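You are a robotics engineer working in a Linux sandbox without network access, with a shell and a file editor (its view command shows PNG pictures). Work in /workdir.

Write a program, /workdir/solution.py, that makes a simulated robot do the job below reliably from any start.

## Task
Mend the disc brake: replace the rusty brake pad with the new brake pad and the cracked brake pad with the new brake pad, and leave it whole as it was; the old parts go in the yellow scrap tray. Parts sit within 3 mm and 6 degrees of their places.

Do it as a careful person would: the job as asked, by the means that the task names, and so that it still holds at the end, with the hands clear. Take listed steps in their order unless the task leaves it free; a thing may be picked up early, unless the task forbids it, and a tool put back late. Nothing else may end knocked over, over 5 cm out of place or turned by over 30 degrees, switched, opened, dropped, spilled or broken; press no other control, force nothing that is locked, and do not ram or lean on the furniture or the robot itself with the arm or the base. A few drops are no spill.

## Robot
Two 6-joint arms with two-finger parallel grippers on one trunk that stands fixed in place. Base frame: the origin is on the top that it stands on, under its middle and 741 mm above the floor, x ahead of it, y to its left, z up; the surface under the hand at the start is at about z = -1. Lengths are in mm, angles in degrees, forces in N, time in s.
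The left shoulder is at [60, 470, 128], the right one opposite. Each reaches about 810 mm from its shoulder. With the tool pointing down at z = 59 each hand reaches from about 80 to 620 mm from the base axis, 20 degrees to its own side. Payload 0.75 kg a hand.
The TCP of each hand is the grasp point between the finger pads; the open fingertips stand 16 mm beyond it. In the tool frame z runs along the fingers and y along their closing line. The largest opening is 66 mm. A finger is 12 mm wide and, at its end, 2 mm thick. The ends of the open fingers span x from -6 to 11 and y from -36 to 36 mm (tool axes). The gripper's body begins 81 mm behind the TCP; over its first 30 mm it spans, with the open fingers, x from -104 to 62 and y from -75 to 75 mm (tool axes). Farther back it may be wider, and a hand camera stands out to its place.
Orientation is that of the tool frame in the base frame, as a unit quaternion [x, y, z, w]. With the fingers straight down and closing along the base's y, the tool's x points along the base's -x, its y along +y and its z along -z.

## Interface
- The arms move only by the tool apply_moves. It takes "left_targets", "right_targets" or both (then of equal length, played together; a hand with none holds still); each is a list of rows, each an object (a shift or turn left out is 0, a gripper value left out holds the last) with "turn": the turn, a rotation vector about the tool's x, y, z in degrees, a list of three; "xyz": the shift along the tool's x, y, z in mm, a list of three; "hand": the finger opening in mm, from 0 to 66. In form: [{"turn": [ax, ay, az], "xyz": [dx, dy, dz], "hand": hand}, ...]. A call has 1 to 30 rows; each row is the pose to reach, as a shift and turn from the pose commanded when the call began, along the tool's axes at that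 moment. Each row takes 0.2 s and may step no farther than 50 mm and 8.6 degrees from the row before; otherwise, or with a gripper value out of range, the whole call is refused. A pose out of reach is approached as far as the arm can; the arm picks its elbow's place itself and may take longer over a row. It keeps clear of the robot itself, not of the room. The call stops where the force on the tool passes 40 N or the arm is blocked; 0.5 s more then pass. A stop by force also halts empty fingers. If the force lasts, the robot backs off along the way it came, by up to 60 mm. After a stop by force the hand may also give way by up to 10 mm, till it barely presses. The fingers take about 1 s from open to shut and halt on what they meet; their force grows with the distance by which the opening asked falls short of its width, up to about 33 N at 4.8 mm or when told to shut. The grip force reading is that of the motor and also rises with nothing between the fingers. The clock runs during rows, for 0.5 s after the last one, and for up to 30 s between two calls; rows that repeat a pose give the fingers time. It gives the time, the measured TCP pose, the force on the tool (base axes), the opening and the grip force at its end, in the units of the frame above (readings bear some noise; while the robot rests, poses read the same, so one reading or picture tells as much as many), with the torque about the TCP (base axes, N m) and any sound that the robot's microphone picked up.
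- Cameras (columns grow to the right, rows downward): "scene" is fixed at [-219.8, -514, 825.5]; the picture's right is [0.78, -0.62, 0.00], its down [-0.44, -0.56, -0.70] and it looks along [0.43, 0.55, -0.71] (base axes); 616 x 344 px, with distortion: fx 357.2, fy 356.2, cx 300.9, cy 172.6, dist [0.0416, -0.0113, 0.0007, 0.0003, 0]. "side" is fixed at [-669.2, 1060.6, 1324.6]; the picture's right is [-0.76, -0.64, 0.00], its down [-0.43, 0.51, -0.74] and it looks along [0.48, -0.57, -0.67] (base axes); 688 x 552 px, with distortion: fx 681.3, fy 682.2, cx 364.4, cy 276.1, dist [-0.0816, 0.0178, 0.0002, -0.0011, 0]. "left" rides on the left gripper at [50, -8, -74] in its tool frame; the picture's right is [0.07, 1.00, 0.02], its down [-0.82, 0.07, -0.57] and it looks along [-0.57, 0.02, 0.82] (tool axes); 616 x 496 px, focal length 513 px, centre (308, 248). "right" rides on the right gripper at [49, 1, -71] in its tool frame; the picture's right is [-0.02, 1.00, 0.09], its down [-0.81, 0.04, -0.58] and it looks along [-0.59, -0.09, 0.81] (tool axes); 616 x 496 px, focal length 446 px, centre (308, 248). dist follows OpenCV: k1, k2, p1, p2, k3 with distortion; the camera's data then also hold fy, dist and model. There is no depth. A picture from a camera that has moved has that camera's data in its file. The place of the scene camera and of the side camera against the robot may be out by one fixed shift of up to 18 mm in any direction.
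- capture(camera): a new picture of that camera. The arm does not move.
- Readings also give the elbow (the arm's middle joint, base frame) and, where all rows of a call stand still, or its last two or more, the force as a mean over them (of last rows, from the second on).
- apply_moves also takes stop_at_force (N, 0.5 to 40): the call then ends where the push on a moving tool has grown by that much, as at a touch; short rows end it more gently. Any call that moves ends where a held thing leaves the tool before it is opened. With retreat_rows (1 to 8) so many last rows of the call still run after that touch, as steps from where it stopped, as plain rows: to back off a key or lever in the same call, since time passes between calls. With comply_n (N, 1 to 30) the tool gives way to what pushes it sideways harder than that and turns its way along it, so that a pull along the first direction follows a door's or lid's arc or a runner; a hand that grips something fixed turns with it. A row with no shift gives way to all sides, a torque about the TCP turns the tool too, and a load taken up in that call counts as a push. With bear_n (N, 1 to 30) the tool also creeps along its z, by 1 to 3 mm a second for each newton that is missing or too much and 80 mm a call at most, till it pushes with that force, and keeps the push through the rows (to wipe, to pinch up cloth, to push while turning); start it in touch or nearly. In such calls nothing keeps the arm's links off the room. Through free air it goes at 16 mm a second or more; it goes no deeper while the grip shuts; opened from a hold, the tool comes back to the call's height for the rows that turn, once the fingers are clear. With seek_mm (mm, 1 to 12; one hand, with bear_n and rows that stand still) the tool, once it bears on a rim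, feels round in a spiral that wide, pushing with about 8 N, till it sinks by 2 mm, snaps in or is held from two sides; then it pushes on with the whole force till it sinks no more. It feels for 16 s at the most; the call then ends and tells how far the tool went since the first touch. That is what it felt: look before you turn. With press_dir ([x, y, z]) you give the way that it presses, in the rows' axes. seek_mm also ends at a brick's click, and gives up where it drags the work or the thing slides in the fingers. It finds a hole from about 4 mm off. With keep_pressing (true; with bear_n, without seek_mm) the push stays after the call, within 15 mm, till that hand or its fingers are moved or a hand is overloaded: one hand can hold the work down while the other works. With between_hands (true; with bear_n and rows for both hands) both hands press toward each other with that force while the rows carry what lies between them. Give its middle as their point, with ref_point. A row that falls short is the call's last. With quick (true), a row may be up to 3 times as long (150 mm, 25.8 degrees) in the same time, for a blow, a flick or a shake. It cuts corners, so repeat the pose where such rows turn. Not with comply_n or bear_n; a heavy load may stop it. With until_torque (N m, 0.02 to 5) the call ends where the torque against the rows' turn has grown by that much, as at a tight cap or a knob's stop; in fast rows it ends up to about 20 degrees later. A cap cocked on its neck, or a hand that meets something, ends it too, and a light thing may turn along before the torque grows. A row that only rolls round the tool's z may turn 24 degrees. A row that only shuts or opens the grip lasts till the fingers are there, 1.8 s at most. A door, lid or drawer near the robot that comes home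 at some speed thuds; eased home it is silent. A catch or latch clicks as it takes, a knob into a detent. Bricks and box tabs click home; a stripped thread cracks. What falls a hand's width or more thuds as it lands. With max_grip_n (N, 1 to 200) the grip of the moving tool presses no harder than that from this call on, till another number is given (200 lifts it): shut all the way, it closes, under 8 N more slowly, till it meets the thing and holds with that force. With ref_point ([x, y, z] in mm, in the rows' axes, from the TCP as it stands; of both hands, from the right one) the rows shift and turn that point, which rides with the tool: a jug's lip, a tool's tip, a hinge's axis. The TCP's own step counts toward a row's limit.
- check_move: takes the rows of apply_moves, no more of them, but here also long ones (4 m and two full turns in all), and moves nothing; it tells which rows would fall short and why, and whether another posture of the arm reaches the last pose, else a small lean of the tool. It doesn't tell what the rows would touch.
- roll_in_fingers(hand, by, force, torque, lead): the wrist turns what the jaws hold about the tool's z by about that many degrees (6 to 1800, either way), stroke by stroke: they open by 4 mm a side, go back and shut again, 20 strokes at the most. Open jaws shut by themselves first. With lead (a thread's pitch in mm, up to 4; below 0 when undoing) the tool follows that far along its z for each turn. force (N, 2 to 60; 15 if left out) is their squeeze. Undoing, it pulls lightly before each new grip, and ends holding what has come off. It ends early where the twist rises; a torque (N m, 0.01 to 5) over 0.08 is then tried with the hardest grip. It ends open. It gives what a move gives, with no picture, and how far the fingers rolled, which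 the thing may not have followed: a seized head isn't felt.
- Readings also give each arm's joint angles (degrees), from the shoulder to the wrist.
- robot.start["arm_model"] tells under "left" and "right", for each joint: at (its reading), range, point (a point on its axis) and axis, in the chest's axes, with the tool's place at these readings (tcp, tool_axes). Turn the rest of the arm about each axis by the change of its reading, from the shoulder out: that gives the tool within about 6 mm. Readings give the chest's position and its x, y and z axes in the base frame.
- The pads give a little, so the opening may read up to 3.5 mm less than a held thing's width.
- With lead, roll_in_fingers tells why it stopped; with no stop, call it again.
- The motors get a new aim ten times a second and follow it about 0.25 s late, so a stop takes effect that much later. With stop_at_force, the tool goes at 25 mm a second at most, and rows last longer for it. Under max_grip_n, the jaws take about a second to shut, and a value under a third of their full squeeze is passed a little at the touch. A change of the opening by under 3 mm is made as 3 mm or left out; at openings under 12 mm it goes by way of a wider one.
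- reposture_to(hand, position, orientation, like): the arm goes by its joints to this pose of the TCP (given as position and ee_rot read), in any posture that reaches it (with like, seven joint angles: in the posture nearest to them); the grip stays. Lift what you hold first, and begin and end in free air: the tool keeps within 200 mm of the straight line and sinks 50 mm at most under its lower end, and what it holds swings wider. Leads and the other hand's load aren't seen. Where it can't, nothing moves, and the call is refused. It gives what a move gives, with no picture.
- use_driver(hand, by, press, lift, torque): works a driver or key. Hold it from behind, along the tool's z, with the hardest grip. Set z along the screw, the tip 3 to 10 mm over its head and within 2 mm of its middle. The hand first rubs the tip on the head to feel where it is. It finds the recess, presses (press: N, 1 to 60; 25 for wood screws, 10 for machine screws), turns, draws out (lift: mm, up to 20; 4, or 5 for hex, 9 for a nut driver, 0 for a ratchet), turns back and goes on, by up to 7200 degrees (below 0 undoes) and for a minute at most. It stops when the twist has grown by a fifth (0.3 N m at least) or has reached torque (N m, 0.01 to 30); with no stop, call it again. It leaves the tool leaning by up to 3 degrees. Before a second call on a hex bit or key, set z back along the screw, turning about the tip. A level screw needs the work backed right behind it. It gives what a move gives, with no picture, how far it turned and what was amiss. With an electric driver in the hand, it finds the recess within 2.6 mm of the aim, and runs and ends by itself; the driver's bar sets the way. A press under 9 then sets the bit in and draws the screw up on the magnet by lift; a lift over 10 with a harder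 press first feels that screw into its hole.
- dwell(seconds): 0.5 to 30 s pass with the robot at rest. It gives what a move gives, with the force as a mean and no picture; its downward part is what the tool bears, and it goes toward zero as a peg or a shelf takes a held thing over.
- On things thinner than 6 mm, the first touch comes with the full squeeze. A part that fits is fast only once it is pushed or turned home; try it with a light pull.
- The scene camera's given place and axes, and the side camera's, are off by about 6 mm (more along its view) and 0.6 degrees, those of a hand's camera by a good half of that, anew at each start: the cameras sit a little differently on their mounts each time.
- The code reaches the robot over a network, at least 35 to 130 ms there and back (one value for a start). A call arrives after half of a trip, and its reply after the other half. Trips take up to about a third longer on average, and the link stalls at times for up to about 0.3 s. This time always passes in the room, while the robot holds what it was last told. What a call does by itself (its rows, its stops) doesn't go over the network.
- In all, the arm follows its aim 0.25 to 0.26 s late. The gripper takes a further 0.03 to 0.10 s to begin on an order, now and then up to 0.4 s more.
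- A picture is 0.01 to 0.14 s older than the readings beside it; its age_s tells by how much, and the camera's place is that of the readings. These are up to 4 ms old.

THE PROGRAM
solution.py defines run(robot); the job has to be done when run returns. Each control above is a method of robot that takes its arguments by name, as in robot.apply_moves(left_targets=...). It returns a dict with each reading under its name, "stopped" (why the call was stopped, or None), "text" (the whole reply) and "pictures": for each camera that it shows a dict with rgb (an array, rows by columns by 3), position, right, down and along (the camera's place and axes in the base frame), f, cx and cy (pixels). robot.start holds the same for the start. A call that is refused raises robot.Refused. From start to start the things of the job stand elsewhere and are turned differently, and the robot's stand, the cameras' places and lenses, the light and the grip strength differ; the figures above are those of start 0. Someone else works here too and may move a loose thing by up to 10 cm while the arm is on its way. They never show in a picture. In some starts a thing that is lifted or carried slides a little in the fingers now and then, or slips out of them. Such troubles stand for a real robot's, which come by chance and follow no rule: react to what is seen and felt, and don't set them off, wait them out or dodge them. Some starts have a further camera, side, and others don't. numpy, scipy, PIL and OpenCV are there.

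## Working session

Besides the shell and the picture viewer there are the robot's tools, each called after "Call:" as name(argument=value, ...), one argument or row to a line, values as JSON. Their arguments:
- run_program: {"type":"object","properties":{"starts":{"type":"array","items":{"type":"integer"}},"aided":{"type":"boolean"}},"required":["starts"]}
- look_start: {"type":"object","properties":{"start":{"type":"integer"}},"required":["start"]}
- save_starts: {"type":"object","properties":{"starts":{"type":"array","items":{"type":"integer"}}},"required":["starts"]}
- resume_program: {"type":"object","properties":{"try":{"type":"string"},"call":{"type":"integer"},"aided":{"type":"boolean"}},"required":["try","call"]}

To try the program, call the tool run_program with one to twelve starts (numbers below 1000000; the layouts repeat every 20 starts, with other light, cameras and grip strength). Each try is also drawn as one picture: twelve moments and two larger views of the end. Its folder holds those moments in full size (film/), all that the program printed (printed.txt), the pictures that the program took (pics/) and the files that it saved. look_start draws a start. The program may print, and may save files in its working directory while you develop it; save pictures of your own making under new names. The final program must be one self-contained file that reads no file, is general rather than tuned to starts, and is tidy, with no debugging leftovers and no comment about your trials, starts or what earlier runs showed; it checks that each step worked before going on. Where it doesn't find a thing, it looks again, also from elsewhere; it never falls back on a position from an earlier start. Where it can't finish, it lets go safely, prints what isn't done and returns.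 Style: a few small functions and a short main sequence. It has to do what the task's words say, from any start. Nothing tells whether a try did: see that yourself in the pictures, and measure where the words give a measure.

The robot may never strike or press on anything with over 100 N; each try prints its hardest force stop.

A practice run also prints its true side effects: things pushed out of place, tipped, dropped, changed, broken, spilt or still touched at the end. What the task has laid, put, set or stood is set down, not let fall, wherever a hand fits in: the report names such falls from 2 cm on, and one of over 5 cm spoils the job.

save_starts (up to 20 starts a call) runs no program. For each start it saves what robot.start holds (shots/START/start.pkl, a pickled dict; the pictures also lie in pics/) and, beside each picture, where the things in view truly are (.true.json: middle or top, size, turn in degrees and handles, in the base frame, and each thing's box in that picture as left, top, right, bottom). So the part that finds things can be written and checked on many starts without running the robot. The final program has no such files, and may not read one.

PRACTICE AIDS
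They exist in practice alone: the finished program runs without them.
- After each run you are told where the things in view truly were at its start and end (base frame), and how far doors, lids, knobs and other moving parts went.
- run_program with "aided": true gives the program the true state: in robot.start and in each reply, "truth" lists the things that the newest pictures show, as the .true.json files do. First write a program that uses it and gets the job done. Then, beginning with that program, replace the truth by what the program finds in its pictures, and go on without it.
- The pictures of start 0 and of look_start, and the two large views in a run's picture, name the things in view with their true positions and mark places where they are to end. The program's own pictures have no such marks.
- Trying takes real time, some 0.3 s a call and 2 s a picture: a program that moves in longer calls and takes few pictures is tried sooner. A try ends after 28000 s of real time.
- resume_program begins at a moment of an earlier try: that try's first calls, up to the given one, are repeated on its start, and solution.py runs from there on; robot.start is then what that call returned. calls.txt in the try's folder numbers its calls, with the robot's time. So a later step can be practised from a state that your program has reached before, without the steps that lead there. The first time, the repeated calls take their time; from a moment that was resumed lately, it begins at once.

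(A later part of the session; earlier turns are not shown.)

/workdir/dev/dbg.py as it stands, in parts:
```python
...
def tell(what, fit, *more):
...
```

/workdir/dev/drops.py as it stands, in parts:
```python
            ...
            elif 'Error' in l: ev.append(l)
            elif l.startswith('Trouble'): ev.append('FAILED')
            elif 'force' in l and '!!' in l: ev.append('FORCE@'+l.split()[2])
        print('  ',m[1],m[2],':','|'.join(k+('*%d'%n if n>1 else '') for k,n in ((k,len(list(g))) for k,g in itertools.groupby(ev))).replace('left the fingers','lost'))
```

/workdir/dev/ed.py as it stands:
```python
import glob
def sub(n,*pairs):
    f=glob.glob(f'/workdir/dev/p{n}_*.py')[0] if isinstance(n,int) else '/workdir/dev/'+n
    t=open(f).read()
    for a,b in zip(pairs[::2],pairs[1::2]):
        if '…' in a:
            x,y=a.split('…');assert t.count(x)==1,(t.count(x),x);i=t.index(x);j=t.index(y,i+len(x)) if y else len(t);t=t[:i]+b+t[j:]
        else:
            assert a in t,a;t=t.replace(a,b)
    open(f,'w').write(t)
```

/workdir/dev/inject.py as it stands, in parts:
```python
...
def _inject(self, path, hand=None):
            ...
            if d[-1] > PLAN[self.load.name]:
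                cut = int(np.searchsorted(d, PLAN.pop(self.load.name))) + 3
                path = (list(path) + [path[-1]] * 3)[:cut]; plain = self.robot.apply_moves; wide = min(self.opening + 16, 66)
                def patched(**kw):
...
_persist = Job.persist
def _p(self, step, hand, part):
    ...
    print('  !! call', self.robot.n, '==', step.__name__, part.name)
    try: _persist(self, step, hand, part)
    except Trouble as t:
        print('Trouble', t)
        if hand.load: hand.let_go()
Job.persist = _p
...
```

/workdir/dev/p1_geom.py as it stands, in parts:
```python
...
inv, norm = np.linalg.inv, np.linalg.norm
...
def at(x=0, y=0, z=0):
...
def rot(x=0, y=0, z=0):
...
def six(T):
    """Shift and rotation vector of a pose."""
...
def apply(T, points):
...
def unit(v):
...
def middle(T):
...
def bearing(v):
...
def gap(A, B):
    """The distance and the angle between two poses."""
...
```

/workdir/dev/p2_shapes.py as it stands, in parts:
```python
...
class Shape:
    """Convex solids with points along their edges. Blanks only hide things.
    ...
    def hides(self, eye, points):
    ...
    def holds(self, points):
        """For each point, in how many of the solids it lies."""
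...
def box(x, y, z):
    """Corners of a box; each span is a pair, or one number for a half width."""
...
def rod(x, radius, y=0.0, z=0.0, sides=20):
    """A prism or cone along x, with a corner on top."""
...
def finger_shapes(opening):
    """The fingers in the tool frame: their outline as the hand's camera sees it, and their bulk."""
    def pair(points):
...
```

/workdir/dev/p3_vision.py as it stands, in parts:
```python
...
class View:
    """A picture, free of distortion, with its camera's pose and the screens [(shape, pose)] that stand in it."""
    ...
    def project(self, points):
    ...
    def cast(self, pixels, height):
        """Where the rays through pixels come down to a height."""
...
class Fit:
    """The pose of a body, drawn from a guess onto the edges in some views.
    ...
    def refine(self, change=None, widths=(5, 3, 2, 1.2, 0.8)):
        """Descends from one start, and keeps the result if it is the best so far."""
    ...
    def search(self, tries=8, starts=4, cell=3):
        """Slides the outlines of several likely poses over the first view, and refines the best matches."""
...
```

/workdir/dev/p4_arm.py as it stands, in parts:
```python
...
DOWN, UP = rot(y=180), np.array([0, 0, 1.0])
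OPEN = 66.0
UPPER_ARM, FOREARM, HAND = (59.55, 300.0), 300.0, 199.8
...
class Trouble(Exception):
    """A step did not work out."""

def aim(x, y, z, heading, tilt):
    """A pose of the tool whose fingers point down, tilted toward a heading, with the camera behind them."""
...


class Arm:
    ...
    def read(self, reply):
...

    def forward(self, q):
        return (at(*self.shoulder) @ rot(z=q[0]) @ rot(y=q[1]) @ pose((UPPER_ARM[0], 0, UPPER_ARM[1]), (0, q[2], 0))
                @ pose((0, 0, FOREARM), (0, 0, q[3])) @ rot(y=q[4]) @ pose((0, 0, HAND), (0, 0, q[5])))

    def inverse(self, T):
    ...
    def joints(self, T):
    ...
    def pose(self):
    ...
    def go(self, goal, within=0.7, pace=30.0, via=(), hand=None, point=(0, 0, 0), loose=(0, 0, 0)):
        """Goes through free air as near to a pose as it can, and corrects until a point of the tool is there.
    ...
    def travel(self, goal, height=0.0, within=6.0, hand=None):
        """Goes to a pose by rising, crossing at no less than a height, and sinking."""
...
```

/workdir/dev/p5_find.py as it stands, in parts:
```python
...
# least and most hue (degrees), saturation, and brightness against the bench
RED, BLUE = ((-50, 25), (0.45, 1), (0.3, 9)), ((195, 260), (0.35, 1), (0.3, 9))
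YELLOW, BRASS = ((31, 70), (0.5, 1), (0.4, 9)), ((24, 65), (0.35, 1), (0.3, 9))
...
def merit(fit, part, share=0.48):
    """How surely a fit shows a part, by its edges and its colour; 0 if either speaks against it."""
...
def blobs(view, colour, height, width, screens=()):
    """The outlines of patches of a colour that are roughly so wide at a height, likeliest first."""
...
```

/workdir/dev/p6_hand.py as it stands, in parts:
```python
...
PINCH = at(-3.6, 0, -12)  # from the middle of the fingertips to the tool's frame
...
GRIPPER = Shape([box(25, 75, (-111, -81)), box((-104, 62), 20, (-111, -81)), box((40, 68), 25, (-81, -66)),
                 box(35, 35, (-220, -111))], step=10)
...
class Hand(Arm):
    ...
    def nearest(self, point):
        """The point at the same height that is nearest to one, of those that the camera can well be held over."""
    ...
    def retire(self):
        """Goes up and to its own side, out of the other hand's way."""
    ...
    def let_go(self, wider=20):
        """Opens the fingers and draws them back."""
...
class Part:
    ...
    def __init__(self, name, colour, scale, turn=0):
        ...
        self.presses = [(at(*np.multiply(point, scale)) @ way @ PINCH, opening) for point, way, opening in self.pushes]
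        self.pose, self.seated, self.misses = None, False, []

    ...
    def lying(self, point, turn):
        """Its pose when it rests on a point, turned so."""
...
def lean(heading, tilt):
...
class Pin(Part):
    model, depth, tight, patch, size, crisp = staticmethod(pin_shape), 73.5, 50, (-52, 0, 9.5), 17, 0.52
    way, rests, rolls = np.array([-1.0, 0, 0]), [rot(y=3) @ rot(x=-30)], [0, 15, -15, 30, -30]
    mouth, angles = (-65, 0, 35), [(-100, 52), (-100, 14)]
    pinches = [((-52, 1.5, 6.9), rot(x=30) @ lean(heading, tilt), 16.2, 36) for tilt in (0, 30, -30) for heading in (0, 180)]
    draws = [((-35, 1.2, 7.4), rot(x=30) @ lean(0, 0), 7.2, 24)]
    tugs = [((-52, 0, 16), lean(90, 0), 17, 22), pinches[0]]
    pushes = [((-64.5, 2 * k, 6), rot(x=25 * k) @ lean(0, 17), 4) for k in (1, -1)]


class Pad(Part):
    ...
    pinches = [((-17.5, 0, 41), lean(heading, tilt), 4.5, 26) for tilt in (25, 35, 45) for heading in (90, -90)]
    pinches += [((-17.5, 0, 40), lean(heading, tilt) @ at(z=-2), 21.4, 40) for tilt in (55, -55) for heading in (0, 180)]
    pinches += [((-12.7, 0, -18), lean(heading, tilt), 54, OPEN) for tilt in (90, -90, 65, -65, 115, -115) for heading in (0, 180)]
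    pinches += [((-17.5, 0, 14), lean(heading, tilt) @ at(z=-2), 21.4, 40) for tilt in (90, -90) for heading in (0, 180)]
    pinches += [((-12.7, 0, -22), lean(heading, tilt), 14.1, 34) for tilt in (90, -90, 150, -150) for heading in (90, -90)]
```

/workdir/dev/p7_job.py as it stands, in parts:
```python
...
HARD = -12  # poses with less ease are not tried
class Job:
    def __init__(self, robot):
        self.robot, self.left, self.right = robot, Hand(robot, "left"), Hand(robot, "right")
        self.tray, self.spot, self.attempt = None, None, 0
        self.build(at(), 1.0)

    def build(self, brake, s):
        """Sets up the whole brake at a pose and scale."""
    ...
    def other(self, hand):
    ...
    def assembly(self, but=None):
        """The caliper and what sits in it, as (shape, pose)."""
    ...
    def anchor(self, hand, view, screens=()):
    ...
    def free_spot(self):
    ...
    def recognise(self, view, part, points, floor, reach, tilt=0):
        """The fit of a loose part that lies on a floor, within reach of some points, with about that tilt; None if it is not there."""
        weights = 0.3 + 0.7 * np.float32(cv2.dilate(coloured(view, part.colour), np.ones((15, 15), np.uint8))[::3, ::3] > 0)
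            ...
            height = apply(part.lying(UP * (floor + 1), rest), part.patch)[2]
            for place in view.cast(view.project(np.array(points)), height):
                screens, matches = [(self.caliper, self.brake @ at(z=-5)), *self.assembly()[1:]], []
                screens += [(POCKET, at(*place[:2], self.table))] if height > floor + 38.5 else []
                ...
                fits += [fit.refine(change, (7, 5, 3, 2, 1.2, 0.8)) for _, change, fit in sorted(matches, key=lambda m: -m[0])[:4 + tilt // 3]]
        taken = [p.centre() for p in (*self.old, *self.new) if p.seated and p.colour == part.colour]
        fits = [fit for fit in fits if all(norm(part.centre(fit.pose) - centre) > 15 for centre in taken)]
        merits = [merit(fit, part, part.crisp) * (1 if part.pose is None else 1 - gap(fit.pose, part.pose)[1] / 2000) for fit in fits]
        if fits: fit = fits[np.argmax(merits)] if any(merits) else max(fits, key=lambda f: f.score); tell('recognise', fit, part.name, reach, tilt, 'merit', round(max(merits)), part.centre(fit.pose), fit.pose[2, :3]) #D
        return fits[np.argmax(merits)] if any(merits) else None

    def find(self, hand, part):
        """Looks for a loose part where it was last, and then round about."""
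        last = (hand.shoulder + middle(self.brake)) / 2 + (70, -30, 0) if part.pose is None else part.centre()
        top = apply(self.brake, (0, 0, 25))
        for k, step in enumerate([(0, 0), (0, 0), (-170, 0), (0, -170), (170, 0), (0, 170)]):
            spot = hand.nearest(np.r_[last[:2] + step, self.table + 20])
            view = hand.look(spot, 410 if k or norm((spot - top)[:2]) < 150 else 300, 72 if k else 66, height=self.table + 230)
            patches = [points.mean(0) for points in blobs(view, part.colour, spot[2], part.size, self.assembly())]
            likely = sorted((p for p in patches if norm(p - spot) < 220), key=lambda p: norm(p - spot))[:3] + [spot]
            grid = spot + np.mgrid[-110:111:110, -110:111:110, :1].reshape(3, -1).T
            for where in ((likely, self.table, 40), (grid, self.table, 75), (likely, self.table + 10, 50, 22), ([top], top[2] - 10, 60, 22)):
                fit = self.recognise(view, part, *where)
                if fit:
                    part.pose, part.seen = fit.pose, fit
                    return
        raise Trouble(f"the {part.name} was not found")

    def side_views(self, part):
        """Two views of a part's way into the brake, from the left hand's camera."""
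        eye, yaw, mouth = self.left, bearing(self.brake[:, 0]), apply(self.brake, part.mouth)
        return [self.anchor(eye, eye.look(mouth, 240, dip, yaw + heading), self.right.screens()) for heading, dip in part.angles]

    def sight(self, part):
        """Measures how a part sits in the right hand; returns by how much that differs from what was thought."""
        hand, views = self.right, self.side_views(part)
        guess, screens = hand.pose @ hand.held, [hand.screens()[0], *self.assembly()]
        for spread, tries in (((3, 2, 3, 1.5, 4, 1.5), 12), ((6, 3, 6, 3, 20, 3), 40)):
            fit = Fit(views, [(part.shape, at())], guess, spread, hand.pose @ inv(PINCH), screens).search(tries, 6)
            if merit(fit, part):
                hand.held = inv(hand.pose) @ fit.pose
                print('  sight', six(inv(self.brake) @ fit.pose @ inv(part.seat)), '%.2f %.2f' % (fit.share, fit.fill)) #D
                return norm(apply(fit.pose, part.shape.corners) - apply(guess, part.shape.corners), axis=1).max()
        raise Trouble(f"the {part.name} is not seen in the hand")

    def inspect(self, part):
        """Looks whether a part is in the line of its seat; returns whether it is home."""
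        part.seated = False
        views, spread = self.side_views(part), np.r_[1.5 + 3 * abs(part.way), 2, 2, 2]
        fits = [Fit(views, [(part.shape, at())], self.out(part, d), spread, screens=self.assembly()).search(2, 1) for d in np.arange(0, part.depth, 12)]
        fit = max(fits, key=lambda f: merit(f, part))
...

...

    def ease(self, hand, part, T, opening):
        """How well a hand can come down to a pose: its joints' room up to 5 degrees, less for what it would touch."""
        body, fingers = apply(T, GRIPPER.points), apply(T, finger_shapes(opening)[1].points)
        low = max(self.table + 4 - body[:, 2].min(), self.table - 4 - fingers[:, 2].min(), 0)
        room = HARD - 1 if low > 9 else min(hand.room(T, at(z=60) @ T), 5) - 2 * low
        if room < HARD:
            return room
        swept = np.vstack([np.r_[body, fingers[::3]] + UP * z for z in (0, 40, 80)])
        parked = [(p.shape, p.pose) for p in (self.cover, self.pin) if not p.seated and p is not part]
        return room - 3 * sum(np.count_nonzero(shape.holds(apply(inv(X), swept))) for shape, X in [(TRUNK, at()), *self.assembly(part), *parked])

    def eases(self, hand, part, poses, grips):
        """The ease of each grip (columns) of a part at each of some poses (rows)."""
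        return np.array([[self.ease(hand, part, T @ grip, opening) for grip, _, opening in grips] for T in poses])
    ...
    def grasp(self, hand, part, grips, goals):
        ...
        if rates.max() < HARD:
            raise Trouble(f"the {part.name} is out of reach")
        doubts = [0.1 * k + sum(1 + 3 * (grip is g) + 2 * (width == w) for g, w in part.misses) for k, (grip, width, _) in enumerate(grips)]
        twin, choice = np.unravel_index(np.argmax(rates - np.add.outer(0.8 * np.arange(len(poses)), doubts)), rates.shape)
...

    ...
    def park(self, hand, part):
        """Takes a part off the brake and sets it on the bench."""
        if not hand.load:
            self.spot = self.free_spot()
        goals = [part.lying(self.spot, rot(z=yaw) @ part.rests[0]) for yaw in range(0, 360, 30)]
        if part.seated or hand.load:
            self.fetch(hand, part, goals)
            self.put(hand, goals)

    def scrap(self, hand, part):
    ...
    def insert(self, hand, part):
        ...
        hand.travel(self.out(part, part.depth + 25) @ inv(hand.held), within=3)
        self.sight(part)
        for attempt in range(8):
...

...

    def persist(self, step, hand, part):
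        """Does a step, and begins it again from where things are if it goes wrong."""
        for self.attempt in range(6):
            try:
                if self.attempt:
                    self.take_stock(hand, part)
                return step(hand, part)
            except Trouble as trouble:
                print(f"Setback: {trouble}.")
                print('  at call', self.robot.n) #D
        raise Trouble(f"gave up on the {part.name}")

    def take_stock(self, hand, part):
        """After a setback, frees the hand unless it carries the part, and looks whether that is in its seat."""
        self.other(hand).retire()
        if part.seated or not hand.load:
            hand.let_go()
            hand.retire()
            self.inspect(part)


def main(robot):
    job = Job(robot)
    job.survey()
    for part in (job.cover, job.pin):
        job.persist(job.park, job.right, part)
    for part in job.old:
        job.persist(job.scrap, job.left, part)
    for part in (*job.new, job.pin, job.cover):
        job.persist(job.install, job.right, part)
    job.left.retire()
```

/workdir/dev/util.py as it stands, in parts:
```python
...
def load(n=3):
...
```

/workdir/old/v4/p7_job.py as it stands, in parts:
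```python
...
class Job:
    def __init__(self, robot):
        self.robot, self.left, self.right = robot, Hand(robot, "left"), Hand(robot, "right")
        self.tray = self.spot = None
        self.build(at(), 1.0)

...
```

View /workdir/runs/024_start28/film.png

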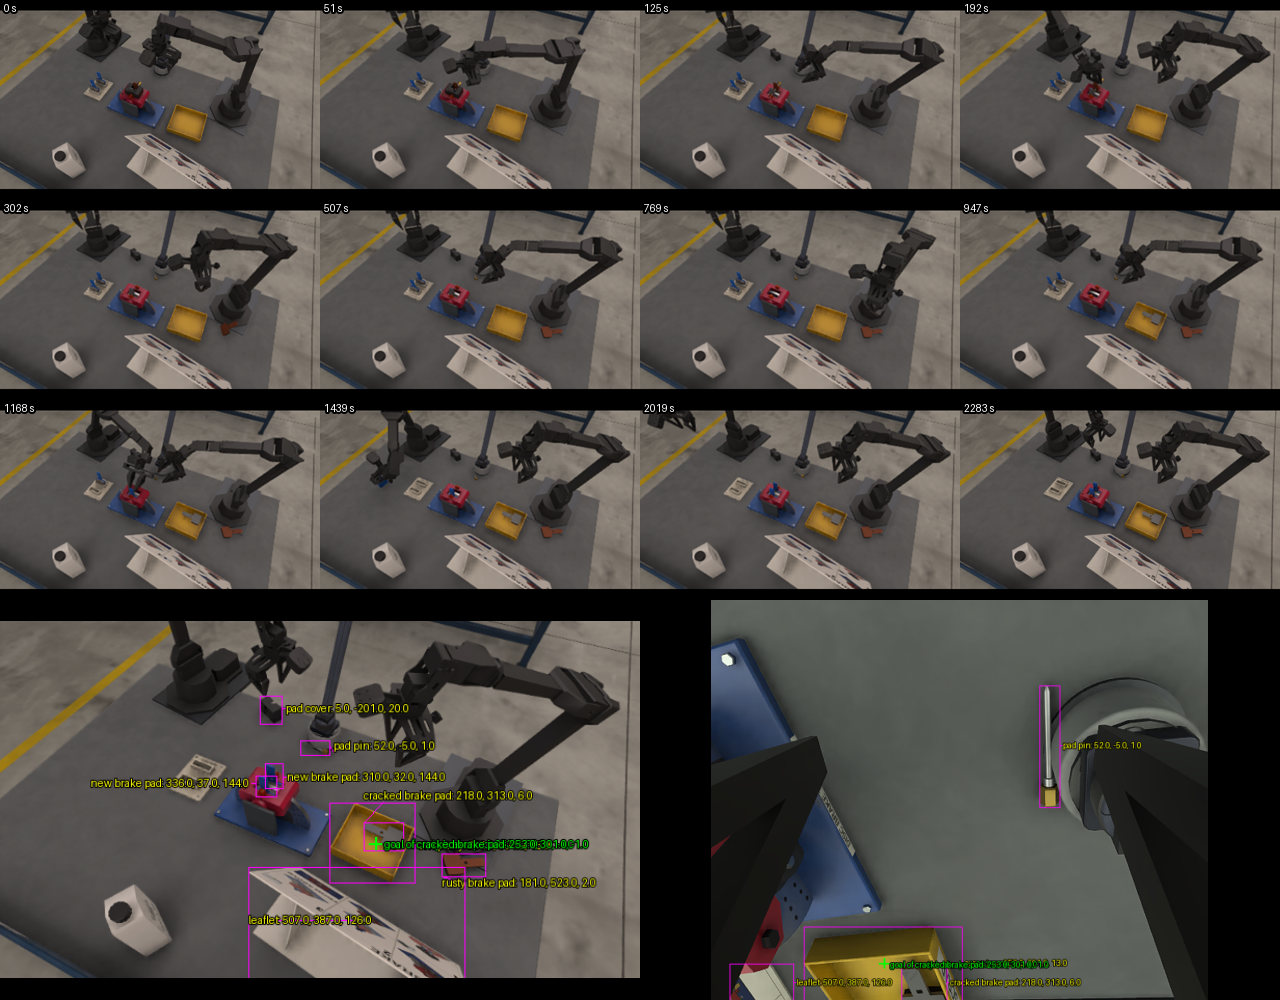

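```bash
cd /workdir; cat > dev/t12.py <<'E'
import sys;sys.path.insert(0,'dev')
from util import *
g=load(7);globals().update({k:v for k,v in g.items() if not k.startswith('__')})
ims=[];lab=[]
exec(open('/tmp/shape.py').read())
for r in ('24.22','24.25','24.28','24.31'):
    d=rundir(r);L,F=pickle.load(open(d+'/log.pkl','rb'));P=picfiles(d,L)
    for target in ((0,0,40),(90,-440,40),(90,440,40)):
        best=None
        for f in F:
            if not f['n'] or f['what']!='recognise':continue
            p=apply(inv(f['cam']),target)
            if p[2]<100: continue
            e=norm(p[:2]/p[2]-(0,-.05))
            if best is None or e<best[0]:best=e,f
        f=best[1];v=View(picfile(P[f['n']]));v.pose=f['cam']
        ims.append(draw(v,[([(S,at())],at(),[])]));lab.append(f"{r} {f['n']}")
tile(ims,cols=3,k=.75,labels=lab,gamma=.55)
E
cat > /tmp/shape.py <<'E'
S=Shape([apply(rot(y=-90), rod((-5, 55, 120), (66, 66, 45), sides=10)),apply(rot(y=-108), rod((60, 600), 40, z=-10, sides=10)),*[apply(at(60,y)@rot(y=-90),rod((-5,130),70,sides=8)) for y in (-470,470)]],step=3)
E
python3 dev/t12.py
```

```text
(no output)
```

View /workdir/pics/a.png

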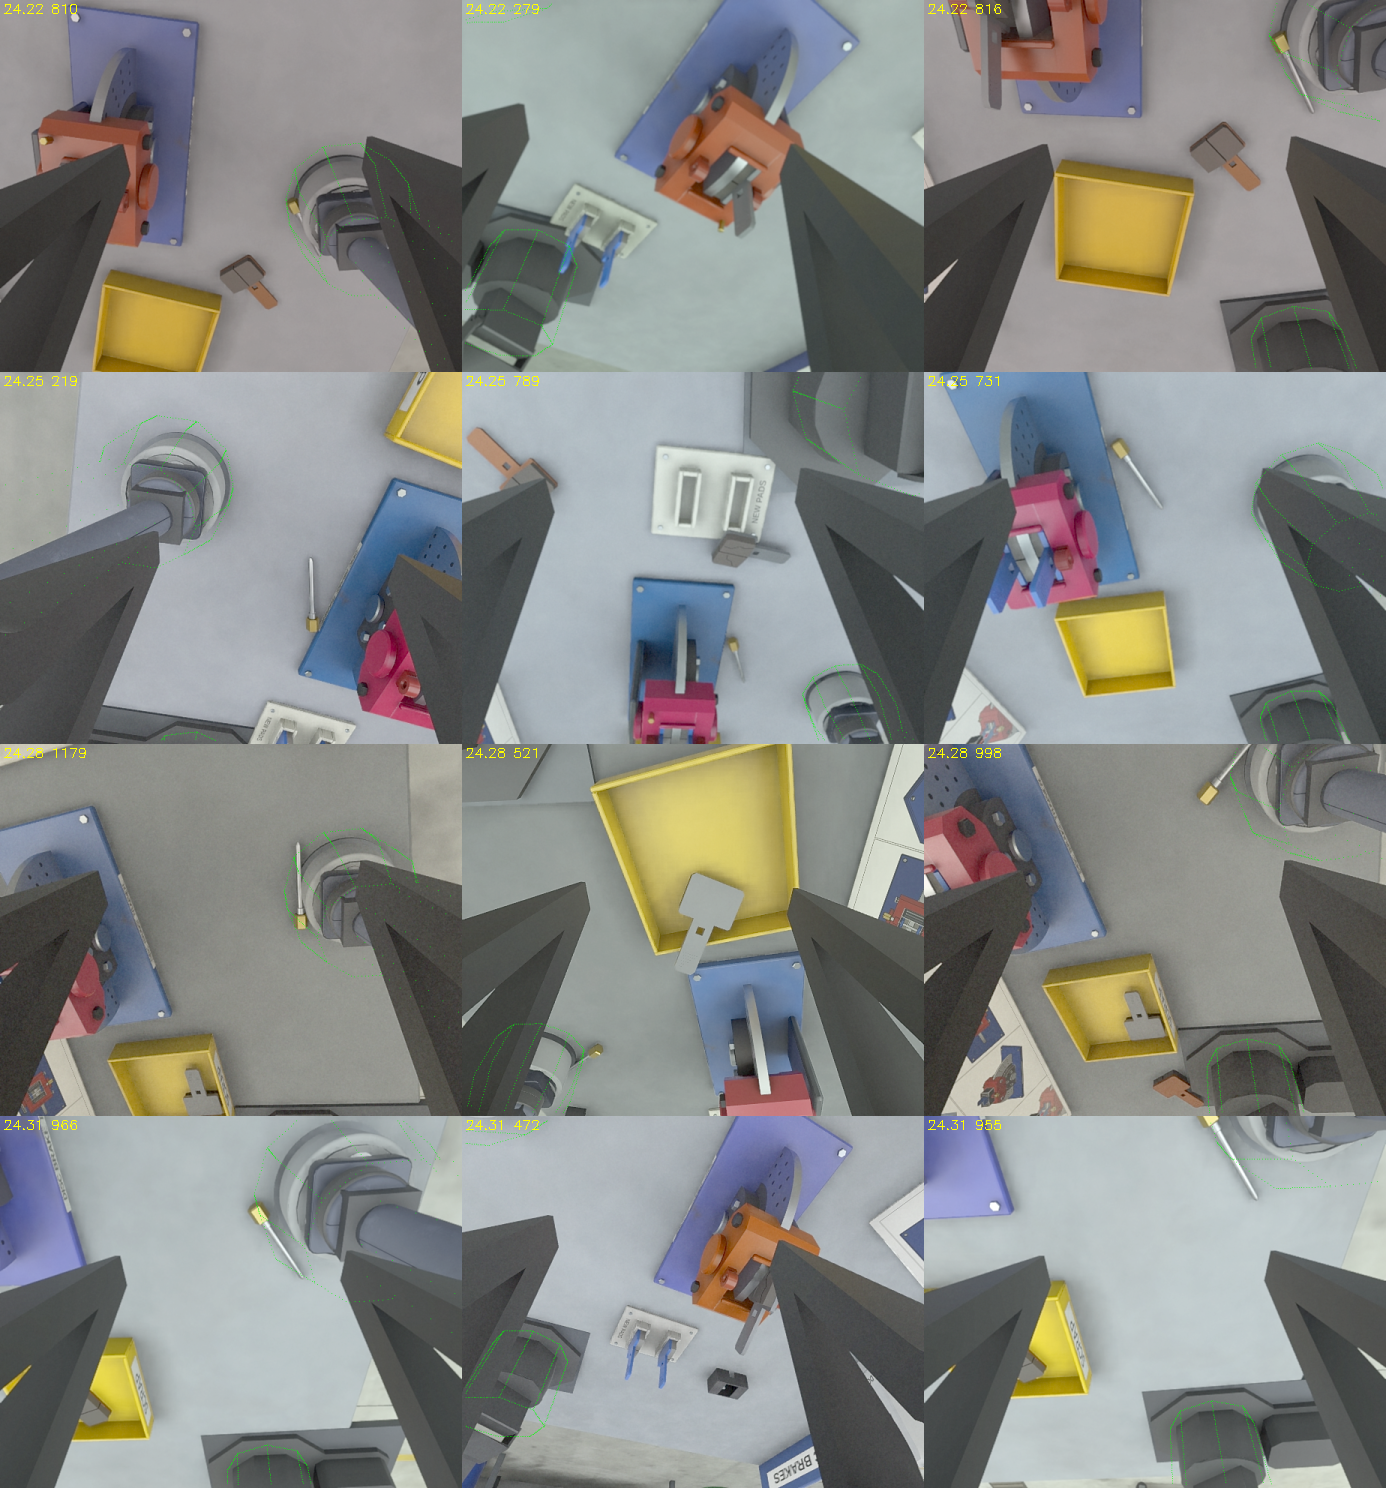

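```bash
cd /workdir; for p in 'pad cover' 'pad pin' 'rusty pad' 'cracked pad' 'new .* pad'; do echo "$p:"; cat runs/02[13]_start*/printed.txt | grep -E "recognise.*$p" | sed -E 's/.*share ([0-9.]+) ([0-9]+) fill ([0-9.]+) [a-z ]+ ([0-9]+) .*/\1,\2,\3,\4/' | tr '\n' ' '; echo; done; cat > /tmp/h.py <<'E'
import sys;sys.path.insert(0,'dev')
from util import *
g=load(7);globals().update({k:v for k,v in g.items() if not k.startswith('__')})
seen=set()
for d in sorted(glob.glob('runs/0[12]*'))[::-1]:
    s=d.split('start')[1]
    if s in seen: continue
    try:L,F=pickle.load(open(d+'/log.pkl','rb'))
    except: continue
    seen.add(s);P=picfiles(d,L);out=[]
    S=[f for f in F if f['what']=='survey' and 'cam' in f]
    for f in S[0:1]+S[5:6]:
        v=View(picfile(P[f['n']]));v.pose=f['cam']
        rgb=cv2.GaussianBlur(v.rgb.astype(np.float32),(0,0),1)+1;grey=rgb[:200][(rgb.min(2)>.7*rgb.max(2))[:200]]
        hsv=cv2.cvtColor(rgb/np.median(grey,axis=0),cv2.COLOR_RGB2HSV);hsv[...,0]=(hsv[...,0]+60)%360-60
        px=v.project(apply(f['X'],[(-32,40,0),(-32,-40,0),(32,40,0),(-32,25,0),(-32,-25,0)])).astype(int)
        out.append(np.median(hsv[px[:,1],px[:,0]],axis=0))
    print(s,*out)
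E
python3 /tmp/h.py
```

```text
pad cover:
0.88,388,1.00,183 0.97,393,1.00,259 0.99,323,1.00,215 0.96,380,1.00,210 0.90,287,0.91,82 0.71,377,0.72,76 0.52,428,0.61,0 0.74,385,0.99,134 0.71,380,0.70,83 0.59,380,0.72,0 0.64,428,0.74,0 0.73,380,0.67,73 0.46,428,0.73,0 0.75,428,0.71,121 0.98,383,1.00,240 0.96,380,1.00,236 0.97,390,1.00,253 0.97,314,1.00,193 0.95,388,1.00,238 0.98,328,0.99,204 0.97,380,1.00,249 0.98,390,1.00,258 0.98,388,1.00,234 
pad pin:
0.66,411,0.83,86 0.76,419,0.86,133 0.78,419,0.85,153 0.74,415,0.88,124 0.71,404,0.44,0 0.70,407,0.86,95 0.71,409,0.87,108 0.78,408,0.86,97 0.72,409,0.86,115 0.75,415,0.83,127 0.70,409,0.86,108 0.75,411,0.89,130 0.75,414,0.90,133 0.69,421,0.87,104 0.75,404,0.86,128 0.77,414,0.89,142 0.75,414,0.88,122 
rusty pad:
0.63,512,0.90,102 0.74,521,0.95,172 0.81,678,0.71,194 0.72,508,0.95,148 0.74,564,0.67,133 0.78,652,0.67,161 0.83,508,0.95,193 0.81,679,0.70,195 0.76,597,0.68,155 0.76,615,0.77,164 0.79,693,0.69,174 0.77,653,0.76,187 0.78,665,0.73,166 0.81,663,0.72,196 0.75,517,0.95,176 
cracked pad:
0.74,621,0.85,186 0.84,665,0.80,207 0.80,511,0.95,188 0.82,649,0.77,176 0.75,506,0.93,169 0.70,508,0.95,153 0.85,649,0.79,241 0.79,518,0.96,196 0.77,512,0.93,178 0.85,500,0.96,196 0.84,548,0.94,199 0.75,470,0.95,169 0.85,497,0.95,188 0.79,518,0.94,199 0.83,662,0.78,202 
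new .* pad:
0.75,440,0.89,112 0.71,402,0.79,74 0.84,445,0.76,151 0.87,398,0.59,115 0.84,392,0.92,166 0.81,401,0.87,131 0.88,425,0.84,138 0.85,429,0.88,161 0.83,385,0.95,152 0.83,216,0.77,72 0.84,395,0.95,157 0.84,314,0.88,117 0.82,381,0.79,120 0.74,391,0.85,98 0.83,441,0.87,173 0.81,370,0.74,117 0.84,385,0.95,159 0.83,195,0.72,59 0.82,430,0.94,167 0.90,412,0.84,189 0.84,405,0.92,175 0.77,256,0.96,78 0.86,389,0.95,172 0.90,282,0.83,126 0.93,291,0.82,126 0.91,278,0.96,144 0.31,484,0.58,0 0.80,620,0.94,216 0.75,576,0.93,199 0.76,563,0.93,200 0.76,571,0.93,199 0.74,572,0.93,191 0.77,601,0.93,213 0.90,396,0.95,201 0.91,402,0.95,218 0.87,449,0.92,199 0.82,441,0.90,164 
31 [22.56  0.88  0.8 ] [19.45  0.84  1.  ]
28 [-4.93  0.58  1.12] [-4.6   0.62  1.39]
25 [-12.34   0.73   0.78] [-10.89   0.78   1.06]
22 [11.67  0.76  0.73] [12.72  0.77  0.98]
7 [3.44 0.78 1.17] [2.69 0.82 1.45]
3 [13.57  0.79  0.89] [10.1   0.77  1.1 ]
2 [3.75 0.72 0.91] [6.46 0.74 1.07]
19 [-20.47   0.67   0.82] [-24.75   0.69   1.  ]
18 [5.47 0.76 1.16] [7.09 0.83 1.45]
16 [-16.7    0.84   1.32] [-19.72   0.76   1.59]
15 [1.2  0.6  0.97] [-1.54  0.68  1.15]
12 [13.72  0.75  0.9 ] [12.98  0.72  1.11]
1 [-3.01  0.66  1.12] [-3.63  0.77  1.45]
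6 [-18.6    0.63   0.96] [-15.69   0.72   1.28]
14 [7.54 0.8  1.2 ] [11.39  0.82  1.28]
11 [-16.31   0.77   1.36] [-20.76   0.78   1.55]
10 [-0.52  0.63  0.83] [-2.93  0.71  1.23]
0 [-20.28   0.82   1.31] [-19.47   0.8    1.55]
9 [18.9   0.97  0.97] [19.25  0.99  1.29]
17 [8.72 0.76 1.  ] [13.07  0.76  1.22]
13 [-4.98  0.6   1.1 ] [-6.11  0.7   1.45]
8 [-10.65   0.78   1.03] [-12.83   0.74   1.1 ]
5 [-9.28  0.77  1.1 ] [-12.23   0.8    1.43]
4 [-7.91  0.69  1.14] [-14.46   0.66   1.51]
```

```bash
cd /workdir/dev; cat > /tmp/e.py <<'E'
from ed import sub
sub(4,'''def aim(x''','''class Astray(Trouble):
    """A part is not where this hand can take it."""


def aim(x''',
'''    def forward(self, q):
        return (at(*self.shoulder) @ rot(z=q[0]) @ rot(y=q[1]) @ pose((UPPER_ARM[0], 0, UPPER_ARM[1]), (0, q[2], 0))
                @ pose((0, 0, FOREARM), (0, 0, q[3])) @ rot(y=q[4]) @ pose((0, 0, HAND), (0, 0, q[5])))
''','''    def elbow(self, q):
        return pose(self.shoulder, (0, 0, q[0])) @ rot(y=q[1]) @ pose((UPPER_ARM[0], 0, UPPER_ARM[1]), (0, q[2], 0))

    def forward(self, q):
        return self.elbow(q) @ pose((0, 0, FOREARM), (0, 0, q[3])) @ rot(y=q[4]) @ pose((0, 0, HAND), (0, 0, q[5]))
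''')
sub(5,'((-50, 25), (0.45','((-55, 30), (0.45')
sub(6,'TRUNK = …\n\n\nclass Hand','''SLEEVE = Shape([box(30, 30, (100, FOREARM + 30))], step=25)
TRUNK = Shape([apply(at(-8) @ rot(y=-90), rod((-20, 55, 120), (56, 56, 45), sides=10)),
               apply(rot(y=-108), rod((60, 600), 36, sides=10)),
               *[apply(at(60, y) @ rot(y=-90), rod((-20, 180), 80, sides=8)) for y in (-470, 470)]], step=100)''',
'    def look(self…    def retire','''    def viewpoint(self, point, distance, dip, heading=None, roll=0.0):
        """The pose for viewing a point from a heading and dip, or from as near to that dip as the arm can."""
        heading = self.heading(point) if heading is None else heading
        lens = rot(z=roll) @ at(z=-distance) @ rot(y=25) @ at(*-middle(self.camera))
        poses = [aim(*point, heading, 90 - dip + change) @ lens for change in sorted(range(-20, 50, 4), key=abs)]
        return max(poses, key=lambda T: min(self.room(T), 2))

    def look(self, *where, height=0.0):
        self.travel(self.viewpoint(*where), height, 12, None if self.load else OPEN)
        return self.view()

''',
'[0, 15, -15, 30, -30]','[0, 15, -15, 30, -30, -45, -60, -75]',
'''for tilt in (0, 30, -30) for heading in (0, 180)]
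    draws''','''for tilt in (0, 30, -30) for heading in (0, 180)]
    pinches += [((x, 1, 7.8), rot(x=30) @ lean(heading, tilt), 7.2, 20) for x in (-28, 28) for tilt in (0, 30, -30) for heading in (0, 180)]
    draws''',
'lean(heading, tilt) @ at(z=-2), 21.4, 40) for tilt in (55','lean(heading, tilt), 21.4, 40) for tilt in (55',
'lean(heading, tilt) @ at(z=-2), 21.4, 40) for tilt in (90','lean(heading, tilt) @ at(z=1), 21.4, 40) for tilt in (90')
sub(7,'''"""The fit of a loose part that lies on a floor, within reach of some points, with about that tilt; None if it is not there."""''',
'''"""Likely fits, as (merit, fit), of a loose part that lies on a floor, within reach of some points, with about that tilt."""''',
'''[(self.caliper, self.brake @ at(z=-5)), *self.assembly()[1:]], []''','''[(TRUNK, at()), (self.caliper, self.brake @ at(z=-5)), *self.assembly()[1:]], []''',
'        taken = [p.centre()…    def inspect','''        taken = [p.centre() for p in (*self.old, *self.new) if p.seated and p.colour == part.colour]
        merits = [merit(fit, part, part.crisp) * (1 if part.pose is None else 1 - gap(fit.pose, part.pose)[1] / 2000) for fit in fits]
        for worth, fit in sorted(zip(merits, fits), key=lambda pair: -pair[0]):
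            if worth and all(norm(part.centre(fit.pose) - centre) > 12 for centre in taken):
                taken.append(part.centre(fit.pose))
                tell('recognise', fit, part.name, reach, tilt, 'merit', round(worth), part.centre(fit.pose), fit.pose[2, :3]) #D
                yield worth, fit

    def confirm(self, hand, part, fit):
        """Looks at a likely fit from another side; if it holds, the part has that pose."""
        centre, corners = part.centre(fit.pose), apply(fit.pose, part.shape.corners)
        spot, first = hand.nearest(centre), unit(middle(fit.views[0].pose) - centre)

        def worth(where):
            T = hand.viewpoint(*where)
            eye = middle(T @ hand.camera)
            hidden = sum(shape.hides(apply(inv(X), eye), apply(inv(X), corners)).mean() for shape, X in fit.screens)
            return min(norm(unit(eye - centre) - first), 0.35) - hidden + 0.05 * min(self.ease(hand, part, at(z=-30) @ T, OPEN), -5)

        view = hand.look(*max(((spot, 330, dip, hand.heading(spot) + swing) for dip in (60, 80) for swing in (0, 45, -45)), key=worth))
        both = Fit([view, *fit.views], fit.parts, fit.pose, (4, 4, 4, 4, 4, 4), screens=fit.screens).search(4, 2)
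        part.seen = Fit([view], fit.parts, both.pose, (1.5, 1.5, 0.5, 1, 1, 1), screens=fit.screens).refine()
        sure = merit(part.seen, part, part.crisp); tell('confirm', part.seen, round(sure), part.centre(both.pose), both.pose[2, :3]) #D
        if merit(part.seen, part, part.crisp) > 40:
            part.pose = part.seen.pose
            return True

    def find(self, hand, part):
        """Looks for a loose part where it was last, and then round about."""
        last = (self.right.shoulder + middle(self.brake)) / 2 + (70, -30, 0) if part.pose is None else part.centre()
        top = apply(self.brake, (0, 0, 25))
        for k, step in enumerate([(0, 0), (0, 0), (-170, 0), (0, -170), (170, 0), (0, 170)]):
            spot = hand.nearest(np.r_[last[:2] + step, self.table + 20])
            beside = norm((spot - top)[:2]) < 150
            view = hand.look(spot, 410 if k or beside else 300, 80 if k == 1 else 68, height=self.table + 230)
            patches = [points.mean(0) for points in blobs(view, part.colour, spot[2], part.size, [(TRUNK, at()), *self.assembly()])]
            likely = sorted((p for p in patches if norm(p - spot) < 300), key=lambda p: norm(p - spot))[:3] + [spot] * (k < 2)
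            grid = spot + np.mgrid[-110:111:110, -110:111:110, :1].reshape(3, -1).T
            found = []
            for where in ((likely, self.table, 40), ([top] * beside, top[2] - 10, 60, 22), (grid, self.table, 75), (likely, self.table + 10, 50, 22)):
                found = sorted([*found, *self.recognise(view, part, *where)], key=lambda pair: -pair[0])
                if found and found[0][0] > 100 and self.confirm(hand, part, found.pop(0)[1]):
                    return
            if any(self.confirm(hand, part, fit) for worth, fit in found[:3] if worth > 30):
                return
        raise Astray(f"the {part.name} was not found")

    def side_views(self, part, hand):
        """Two views of a part's way into the brake, from the other hand's camera."""
        eye, yaw, mouth = self.other(hand), bearing(self.brake[:, 0]), apply(self.brake, part.mouth)
        views = (eye.look(mouth, 240, dip, yaw + heading * np.sign(eye.shoulder[1])) for heading, dip in part.angles)
        return [self.anchor(eye, view, hand.screens()) for view in views]

    def sight(self, hand, part):
        """Measures how a part sits in the hand; returns by how much that differs from what was thought."""
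        views = self.side_views(part, hand)
        guess, screens = hand.pose @ hand.held, [hand.screens()[0], *self.assembly()]
        for spread, tries in (((3, 2, 3, 1.5, 4, 1.5), 12), ((6, 3, 6, 3, 20, 3), 40)):
            fit = Fit(views, [(part.shape, at())], guess, spread, hand.pose @ inv(PINCH), screens).search(tries, 6)
            if merit(fit, part):
                hand.held = inv(hand.pose) @ fit.pose
                print('  sight', six(inv(self.brake) @ fit.pose @ inv(part.seat)), '%.2f %.2f' % (fit.share, fit.fill)) #D
                return norm(apply(fit.pose, part.shape.corners) - apply(guess, part.shape.corners), axis=1).max()
        raise Trouble(f"the {part.name} is not seen in the hand")

''',
'self.side_views(part), np.r_','self.side_views(part, self.right), np.r_',
'''        part.seated = False
        views, spread''','''        part.seated = False
        self.right.retire()
        views, spread''',
'self.sight(part)','self.sight(hand, part)',
'view.cast(view.project(np.array(points)), height)','view.cast(view.project(np.reshape(points, (-1, 3))), height)',
'    def ease(…    def eases','''    def ease(self, hand, part, T, opening):
        """How well a hand can come down to a pose: its joints' room up to 5 degrees, less for what it would touch."""
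        body, fingers = apply(T, GRIPPER.points), apply(T, finger_shapes(opening)[1].points)
        low = max(self.table + 4 - body[:, 2].min(), self.table - 6 - fingers[:, 2].min(), 0)
        room = HARD - 1 if low > 9 else min(hand.room(T, at(z=60) @ T), 5) - 2 * low
        if room < HARD:
            return room
        points = np.r_[body, fingers[::3], apply(hand.elbow(hand.joints(T)), SLEEVE.points), [middle(T @ inv(PINCH))] * 6]
        swept = np.vstack([points + UP * z for z in (0, 40, 80)])
        parked = [(p.shape, p.pose) for p in (self.cover, self.pin) if not p.seated and p is not part]
        return room - 3 * sum(np.count_nonzero(shape.holds(apply(inv(X), swept))) for shape, X in [(TRUNK, at()), *self.assembly(part), *parked])

''',
'raise Trouble(f"the {part.name} is out of reach")','raise Astray(f"the {part.name} is out of reach")',
'doubts = [0.1 * k +','doubts = [min(0.8 * k, 4 + 0.1 * k) +',
'''        passing = …        hand.go(at(z=12)''','''        distances = norm(np.linspace(hand.pose, goal, 20)[:, :2, 3] - self.brake[:2, 3], axis=1)
        hand.travel(at(z=70) @ goal, self.table + (280 if distances.min() < min(110, distances[0] - 25) else 200))
''',
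'''        if part.seated or hand.load:
            self.fetch(hand, part, goals)
            self.put(hand, goals)
''','''        self.fetch(hand, part, goals)
        self.put(hand, goals)
''',
'''        if not hand.load:
            self.spot = self.free_spot()
''','''        if not hand.load:
            self.left.retire()
            self.spot = self.free_spot()
''',
'    def persist(…def main','''    def persist(self, step, hand, part):
        """Does a step, and begins it again from where things are if it goes wrong.

        What lies beyond one hand, the other one puts into its seat.
        """
        worker = hand
        for attempt in range(9):
            try:
                if attempt:
                    self.take_stock(part)
                if worker is not hand:
                    self.install(worker, part)
                    worker = hand
                    if step == self.install:
                        return
                return step(hand, part)
            except Trouble as trouble:
                print(f"Setback: {trouble}.")
                print('  at call', self.robot.n) #D
                worker = self.other(worker) if isinstance(trouble, Astray) else worker
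        raise Trouble(f"gave up on the {part.name}")

    def take_stock(self, part):
        """After a setback, frees the hands unless they carry the part, and looks whether that is in its seat."""
        free = [hand for hand in (self.left, self.right) if part.seated or not hand.load]
        for hand in free:
            hand.let_go()
            hand.retire()
        if len(free) == 2:
            self.inspect(part)


''',
'self.tray, self.spot, self.attempt = None, None, 0','self.tray = self.spot = None')
sub(6,'self.pose, self.seated, self.misses = None, False, []','self.pose, self.seated, self.seen, self.misses = None, False, None, []')
sub('inject.py','''PLAN.pop(self.load.name))) + 3
                path = (list(path) + [path[-1]] * 3)[:cut];''','''PLAN.pop(self.load.name))) + 1
                path = list(path)[:cut]; path += [path[-1] + RNG.normal(size=6) * (.7, .7, .7, 2, 2, 3)] * 2;''',
'''    try: _persist(self, step, hand, part)…''','''    _persist(self, step, hand, part)
    if step.__name__ + ' ' + part.name == LAST: raise Trouble('TEST OVER')
Job.persist = _p
''')
E
PYTHONPATH=. python3 /tmp/e.py; cd ..; sed -i "s/l.startswith('Trouble')/'gave up' in l and 'raise' not in l/; s/elif 'force' in l and '!!' in l/elif ('force on' in l or 'leant' in l) and '!!' in l/" dev/drops.py; cat > /tmp/t.py <<'E'
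import sys;sys.path.insert(0,'dev')
from util import *
g=load(7);globals().update({k:v for k,v in g.items() if not k.startswith('__')})
class R: start=pickle.load(open('shots/5/start.pkl','rb'))
j=Job(R);np.set_printoptions(precision=0)
def test(b,yaw,part,pts):
    j.build(at(*b,131)@rot(z=yaw),1.0);j.cover.seated=j.pin.seated=False;j.cover.pose=at(420,-400,0);j.pin.pose=at(400,-500,0)
    p=getattr(j,part) if part!='pad' else j.new[0]
    for (x,y) in pts:
      for rest in p.rests:
        out=[]
        for a in range(0,360,30):
            T=p.lying(np.array([x,y,-5.]),rot(z=a)@rest)
            e=[j.eases(h,p,T@np.array(p.twins),p.grips) for h in (j.right,j.left)]
            out.append('%3d/%3d'%(max(e[0].max(),-99),max(e[1].max(),-99)))
        print(part,(x,y),*out)
test((265,-109),-9,'pin',[(180,-95),(52,-5),(43,40),(120,-60),(215,-100)])
test((180,0),0,'pin',[(55,0),(80,0),(100,0),(80,50),(80,-50)])
E
time python3 /tmp/t.py
```

```text
pin (180, -95)   5/  5   5/  5   5/  5   5/  5   5/  5   5/  5   5/  5   5/  5   5/  3   5/  5   5/  5   5/  5
pin (52, -5)   5/  5   5/  5   5/  5   4/  1   5/  5   5/  5   5/  5   5/  5   5/  5   1/  1   5/  5   5/  5
pin (43, 40)   5/  5   1/  5   1/  5   5/  5  -7/  5   5/  5   5/  5   5/  5   4/  5   5/  5   5/  5   5/  5
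pin (120, -60)   5/  5   5/  5   5/  5   5/  5   5/  5   5/  5   5/  5   5/  5   5/  5   5/  5   5/  5   5/  5
pin (215, -100)   5/  5   4/  0 -13/-13 -13/-13   2/  2   5/  5   5/  5   5/  1 -13/-13 -13/-12   0/ -1   4/  4
pin (55, 0) -13/-13 -12/-13 -12/ -9   4/  1  -6/-12  -1/-12 -13/-13 -12/-12 -12/ -6   1/  4  -9/-12 -13/-12
pin (80, 0) -13/-13 -12/-12  -8/-12  -1/ -4  -6/ -9 -12/-13 -12/-13 -12/-12  -9/-12  -4/ -1 -12/ -9 -13/-12
pin (100, 0) -13/-13 -13/-13  -1/-12   1/  0   0/-10 -13/-12 -13/-13 -12/-13 -10/-13   0/ -4 -12/ -1 -13/ -3
pin (80, 50)   5/  5 -13/  4 -12/ -3   5/  5 -12/  5 -12/  4 -12/ -1  -1/  5 -10/ -1   5/  5   2/  5 -13/  3
pin (80, -50)   5/  5   3/-12   5/  2   5/  5   3/ -4   5/ -1  -1/-13   4/-13   5/-12   5/  5  -1/-12  -4/-12
real	0m31.590s
user	0m31.553s
sys	0m0.128s
```

```bash
cd /workdir; cat > /tmp/t.py <<'E'
import sys;sys.path.insert(0,'dev')
from util import *
g=load(7);globals().update({k:v for k,v in g.items() if not k.startswith('__')})
class R: start=pickle.load(open('shots/5/start.pkl','rb'))
j=Job(R);np.set_printoptions(precision=0)
j.build(at(180,0,131),1.0);j.cover.seated=j.pin.seated=False;j.cover.pose=at(420,-400,0);p=j.pin;hand=j.right
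X=p.lying(np.array([100,0,-5.]),p.rests[0])
for t,roll in zip(p.twins,p.rolls):
    out=[]
    for k,(G,w,o) in enumerate(p.grips[:12]):
        T=X@t@G;body, fingers = apply(T, GRIPPER.points), apply(T, finger_shapes(o)[1].points)
        low = max(j.table + 4 - body[:, 2].min(), j.table - 6 - fingers[:, 2].min(), 0)
        c=[[np.count_nonzero(s.holds(apply(inv(Y),np.vstack([P+UP*z for z in (0,40,80)])))) for P in (body,fingers[::3])] for s,Y in [(TRUNK,at()),j.assembly()[0]]]
        out.append('%3d,%2d,%d/%d,%d/%d'%(hand.room(T),low,*c[0],*c[1]))
    print(roll,'|'.join('%-17s'%o for o in out))
ims=[]
for r,ns in (('24.22',(479,481)),('23.1',None)):
    d=rundir(r);L,F=pickle.load(open(d+'/log.pkl','rb'));P=picfiles(d,L)
    ns=ns or [f['n'] for f in F if f['what']=='sight'][-14:-10]
    ims+=[picfile(P[n])['rgb'] for n in ns]
tile(ims,cols=3,k=.8,gamma=.45)
E
python3 /tmp/t.py; grep -h -m1 '^brake' runs/0{18,19,21,23}*/printed.txt | awk '{print $2,$3,$4}' | tr -d '[' | awk '{printf "(%d,%d) ",$1,$2}'
```

```text
0  34, 0,60/0,36/0 | 34, 0,85/5,0/0  | 31, 0,294/64,0/0| 29, 0,0/0,157/0 | 29, 0,0/0,141/0 | 30, 0,189/53,0/0| 34, 0,28/0,54/0 | 34, 0,40/0,51/0 | 31, 0,225/14,0/0| 28, 0,0/0,225/3 | 27, 0,0/0,151/13| 31, 0,180/12,0/0
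15  27, 0,52/2,37/0 | 27, 0,54/4,0/0  | 37, 0,290/69,0/0| 34, 0,0/0,150/0 | 35, 0,0/0,123/0 | 37, 0,186/56,0/0| 27, 0,23/0,51/0 | 27, 0,26/0,55/0 | 38, 0,223/17,0/0| 33, 0,0/0,229/3 | 34, 0,0/0,139/9 | 37, 0,173/17,0/0
-15  24, 0,52/3,37/0 | 24, 0,54/8,0/0  | 22, 0,290/65,0/0| 20, 0,0/0,150/0 | 20, 0,0/0,123/0 | 21, 0,186/56,0/0| 23, 0,23/0,51/0 | 24, 0,26/0,55/0 | 22, 0,223/17,0/0| 19, 0,0/0,229/5 | 18, 0,0/0,140/7 | 22, 0,173/14,0/0
30   3, 2,33/5,20/0 |  3, 2,20/9,0/0  | 11, 3,216/67,0/0|  8, 3,0/0,124/0 | 33, 3,0/0,104/0 | 28, 3,127/59,0/0|  4, 0,11/0,32/0 |  4, 0,10/0,32/0 | 12, 0,178/13,0/0|  7, 0,0/0,195/6 | 36, 0,0/0,127/10| 26, 0,125/13,0/0
-30  10, 2,33/4,20/0 | 10, 2,20/11,0/0 | 10, 3,216/61,0/0|  8, 3,0/0,124/0 |  8, 3,0/0,104/0 | 10, 3,127/53,0/0|  9, 0,11/0,32/0 |  9, 0,10/0,32/0 | 11, 0,178/15,0/0|  7, 0,0/0,195/5 |  7, 0,0/0,127/8 | 11, 0,125/14,0/0
-45 -18, 5,12/3,5/0  |-18, 5,0/11,0/0  |-18, 5,138/59,0/0|-18, 6,0/0,110/0 |-18, 6,0/0,100/1 |-13, 5,64/56,0/0 |-18, 0,3/0,12/0  |-18, 0,0/0,12/0  |-10, 0,137/12,0/0|-18, 3,0/0,188/8 |-18, 6,0/0,120/11| -6, 0,92/13,0/0 
-60 -26,16,0/0,0/0   |-26,16,0/4,0/0   |-20,22,105/66,0/0|-21,29,0/0,76/0  |-21,31,0/0,62/2  |-20,24,37/57,0/0 |-26,17,0/0,5/0   |-26,17,0/0,3/0   |-19,23,106/5,0/0 |-22,30,0/0,145/2 |-22,32,0/0,88/8  |-19,25,52/12,0/0 
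-75 -36,46,0/0,6/0   |-36,45,0/0,6/0   |-28,47,69/71,0/0 |-29,53,0/0,70/0  |-29,54,0/0,55/0  |-28,47,13/53,0/0 |-36,47,0/0,14/0  |-36,46,0/0,15/0  |-26,48,87/0,0/0  |-30,54,0/0,135/6 |-30,55,0/0,88/6  |-27,48,34/8,0/0  
(274,-109) (257,18) (214,-19) (320,32) (164,-9) (206,5) (312,48) (339,-8) (257,18) (290,9) (163,-9) (206,5) (302,-65) (204,-6) (302,-17) (257,19) (232,-26) (251,-30) (302,-17) (275,1) (265,-118) (324,3) (234,-94) (324,23) (214,-19) 
```

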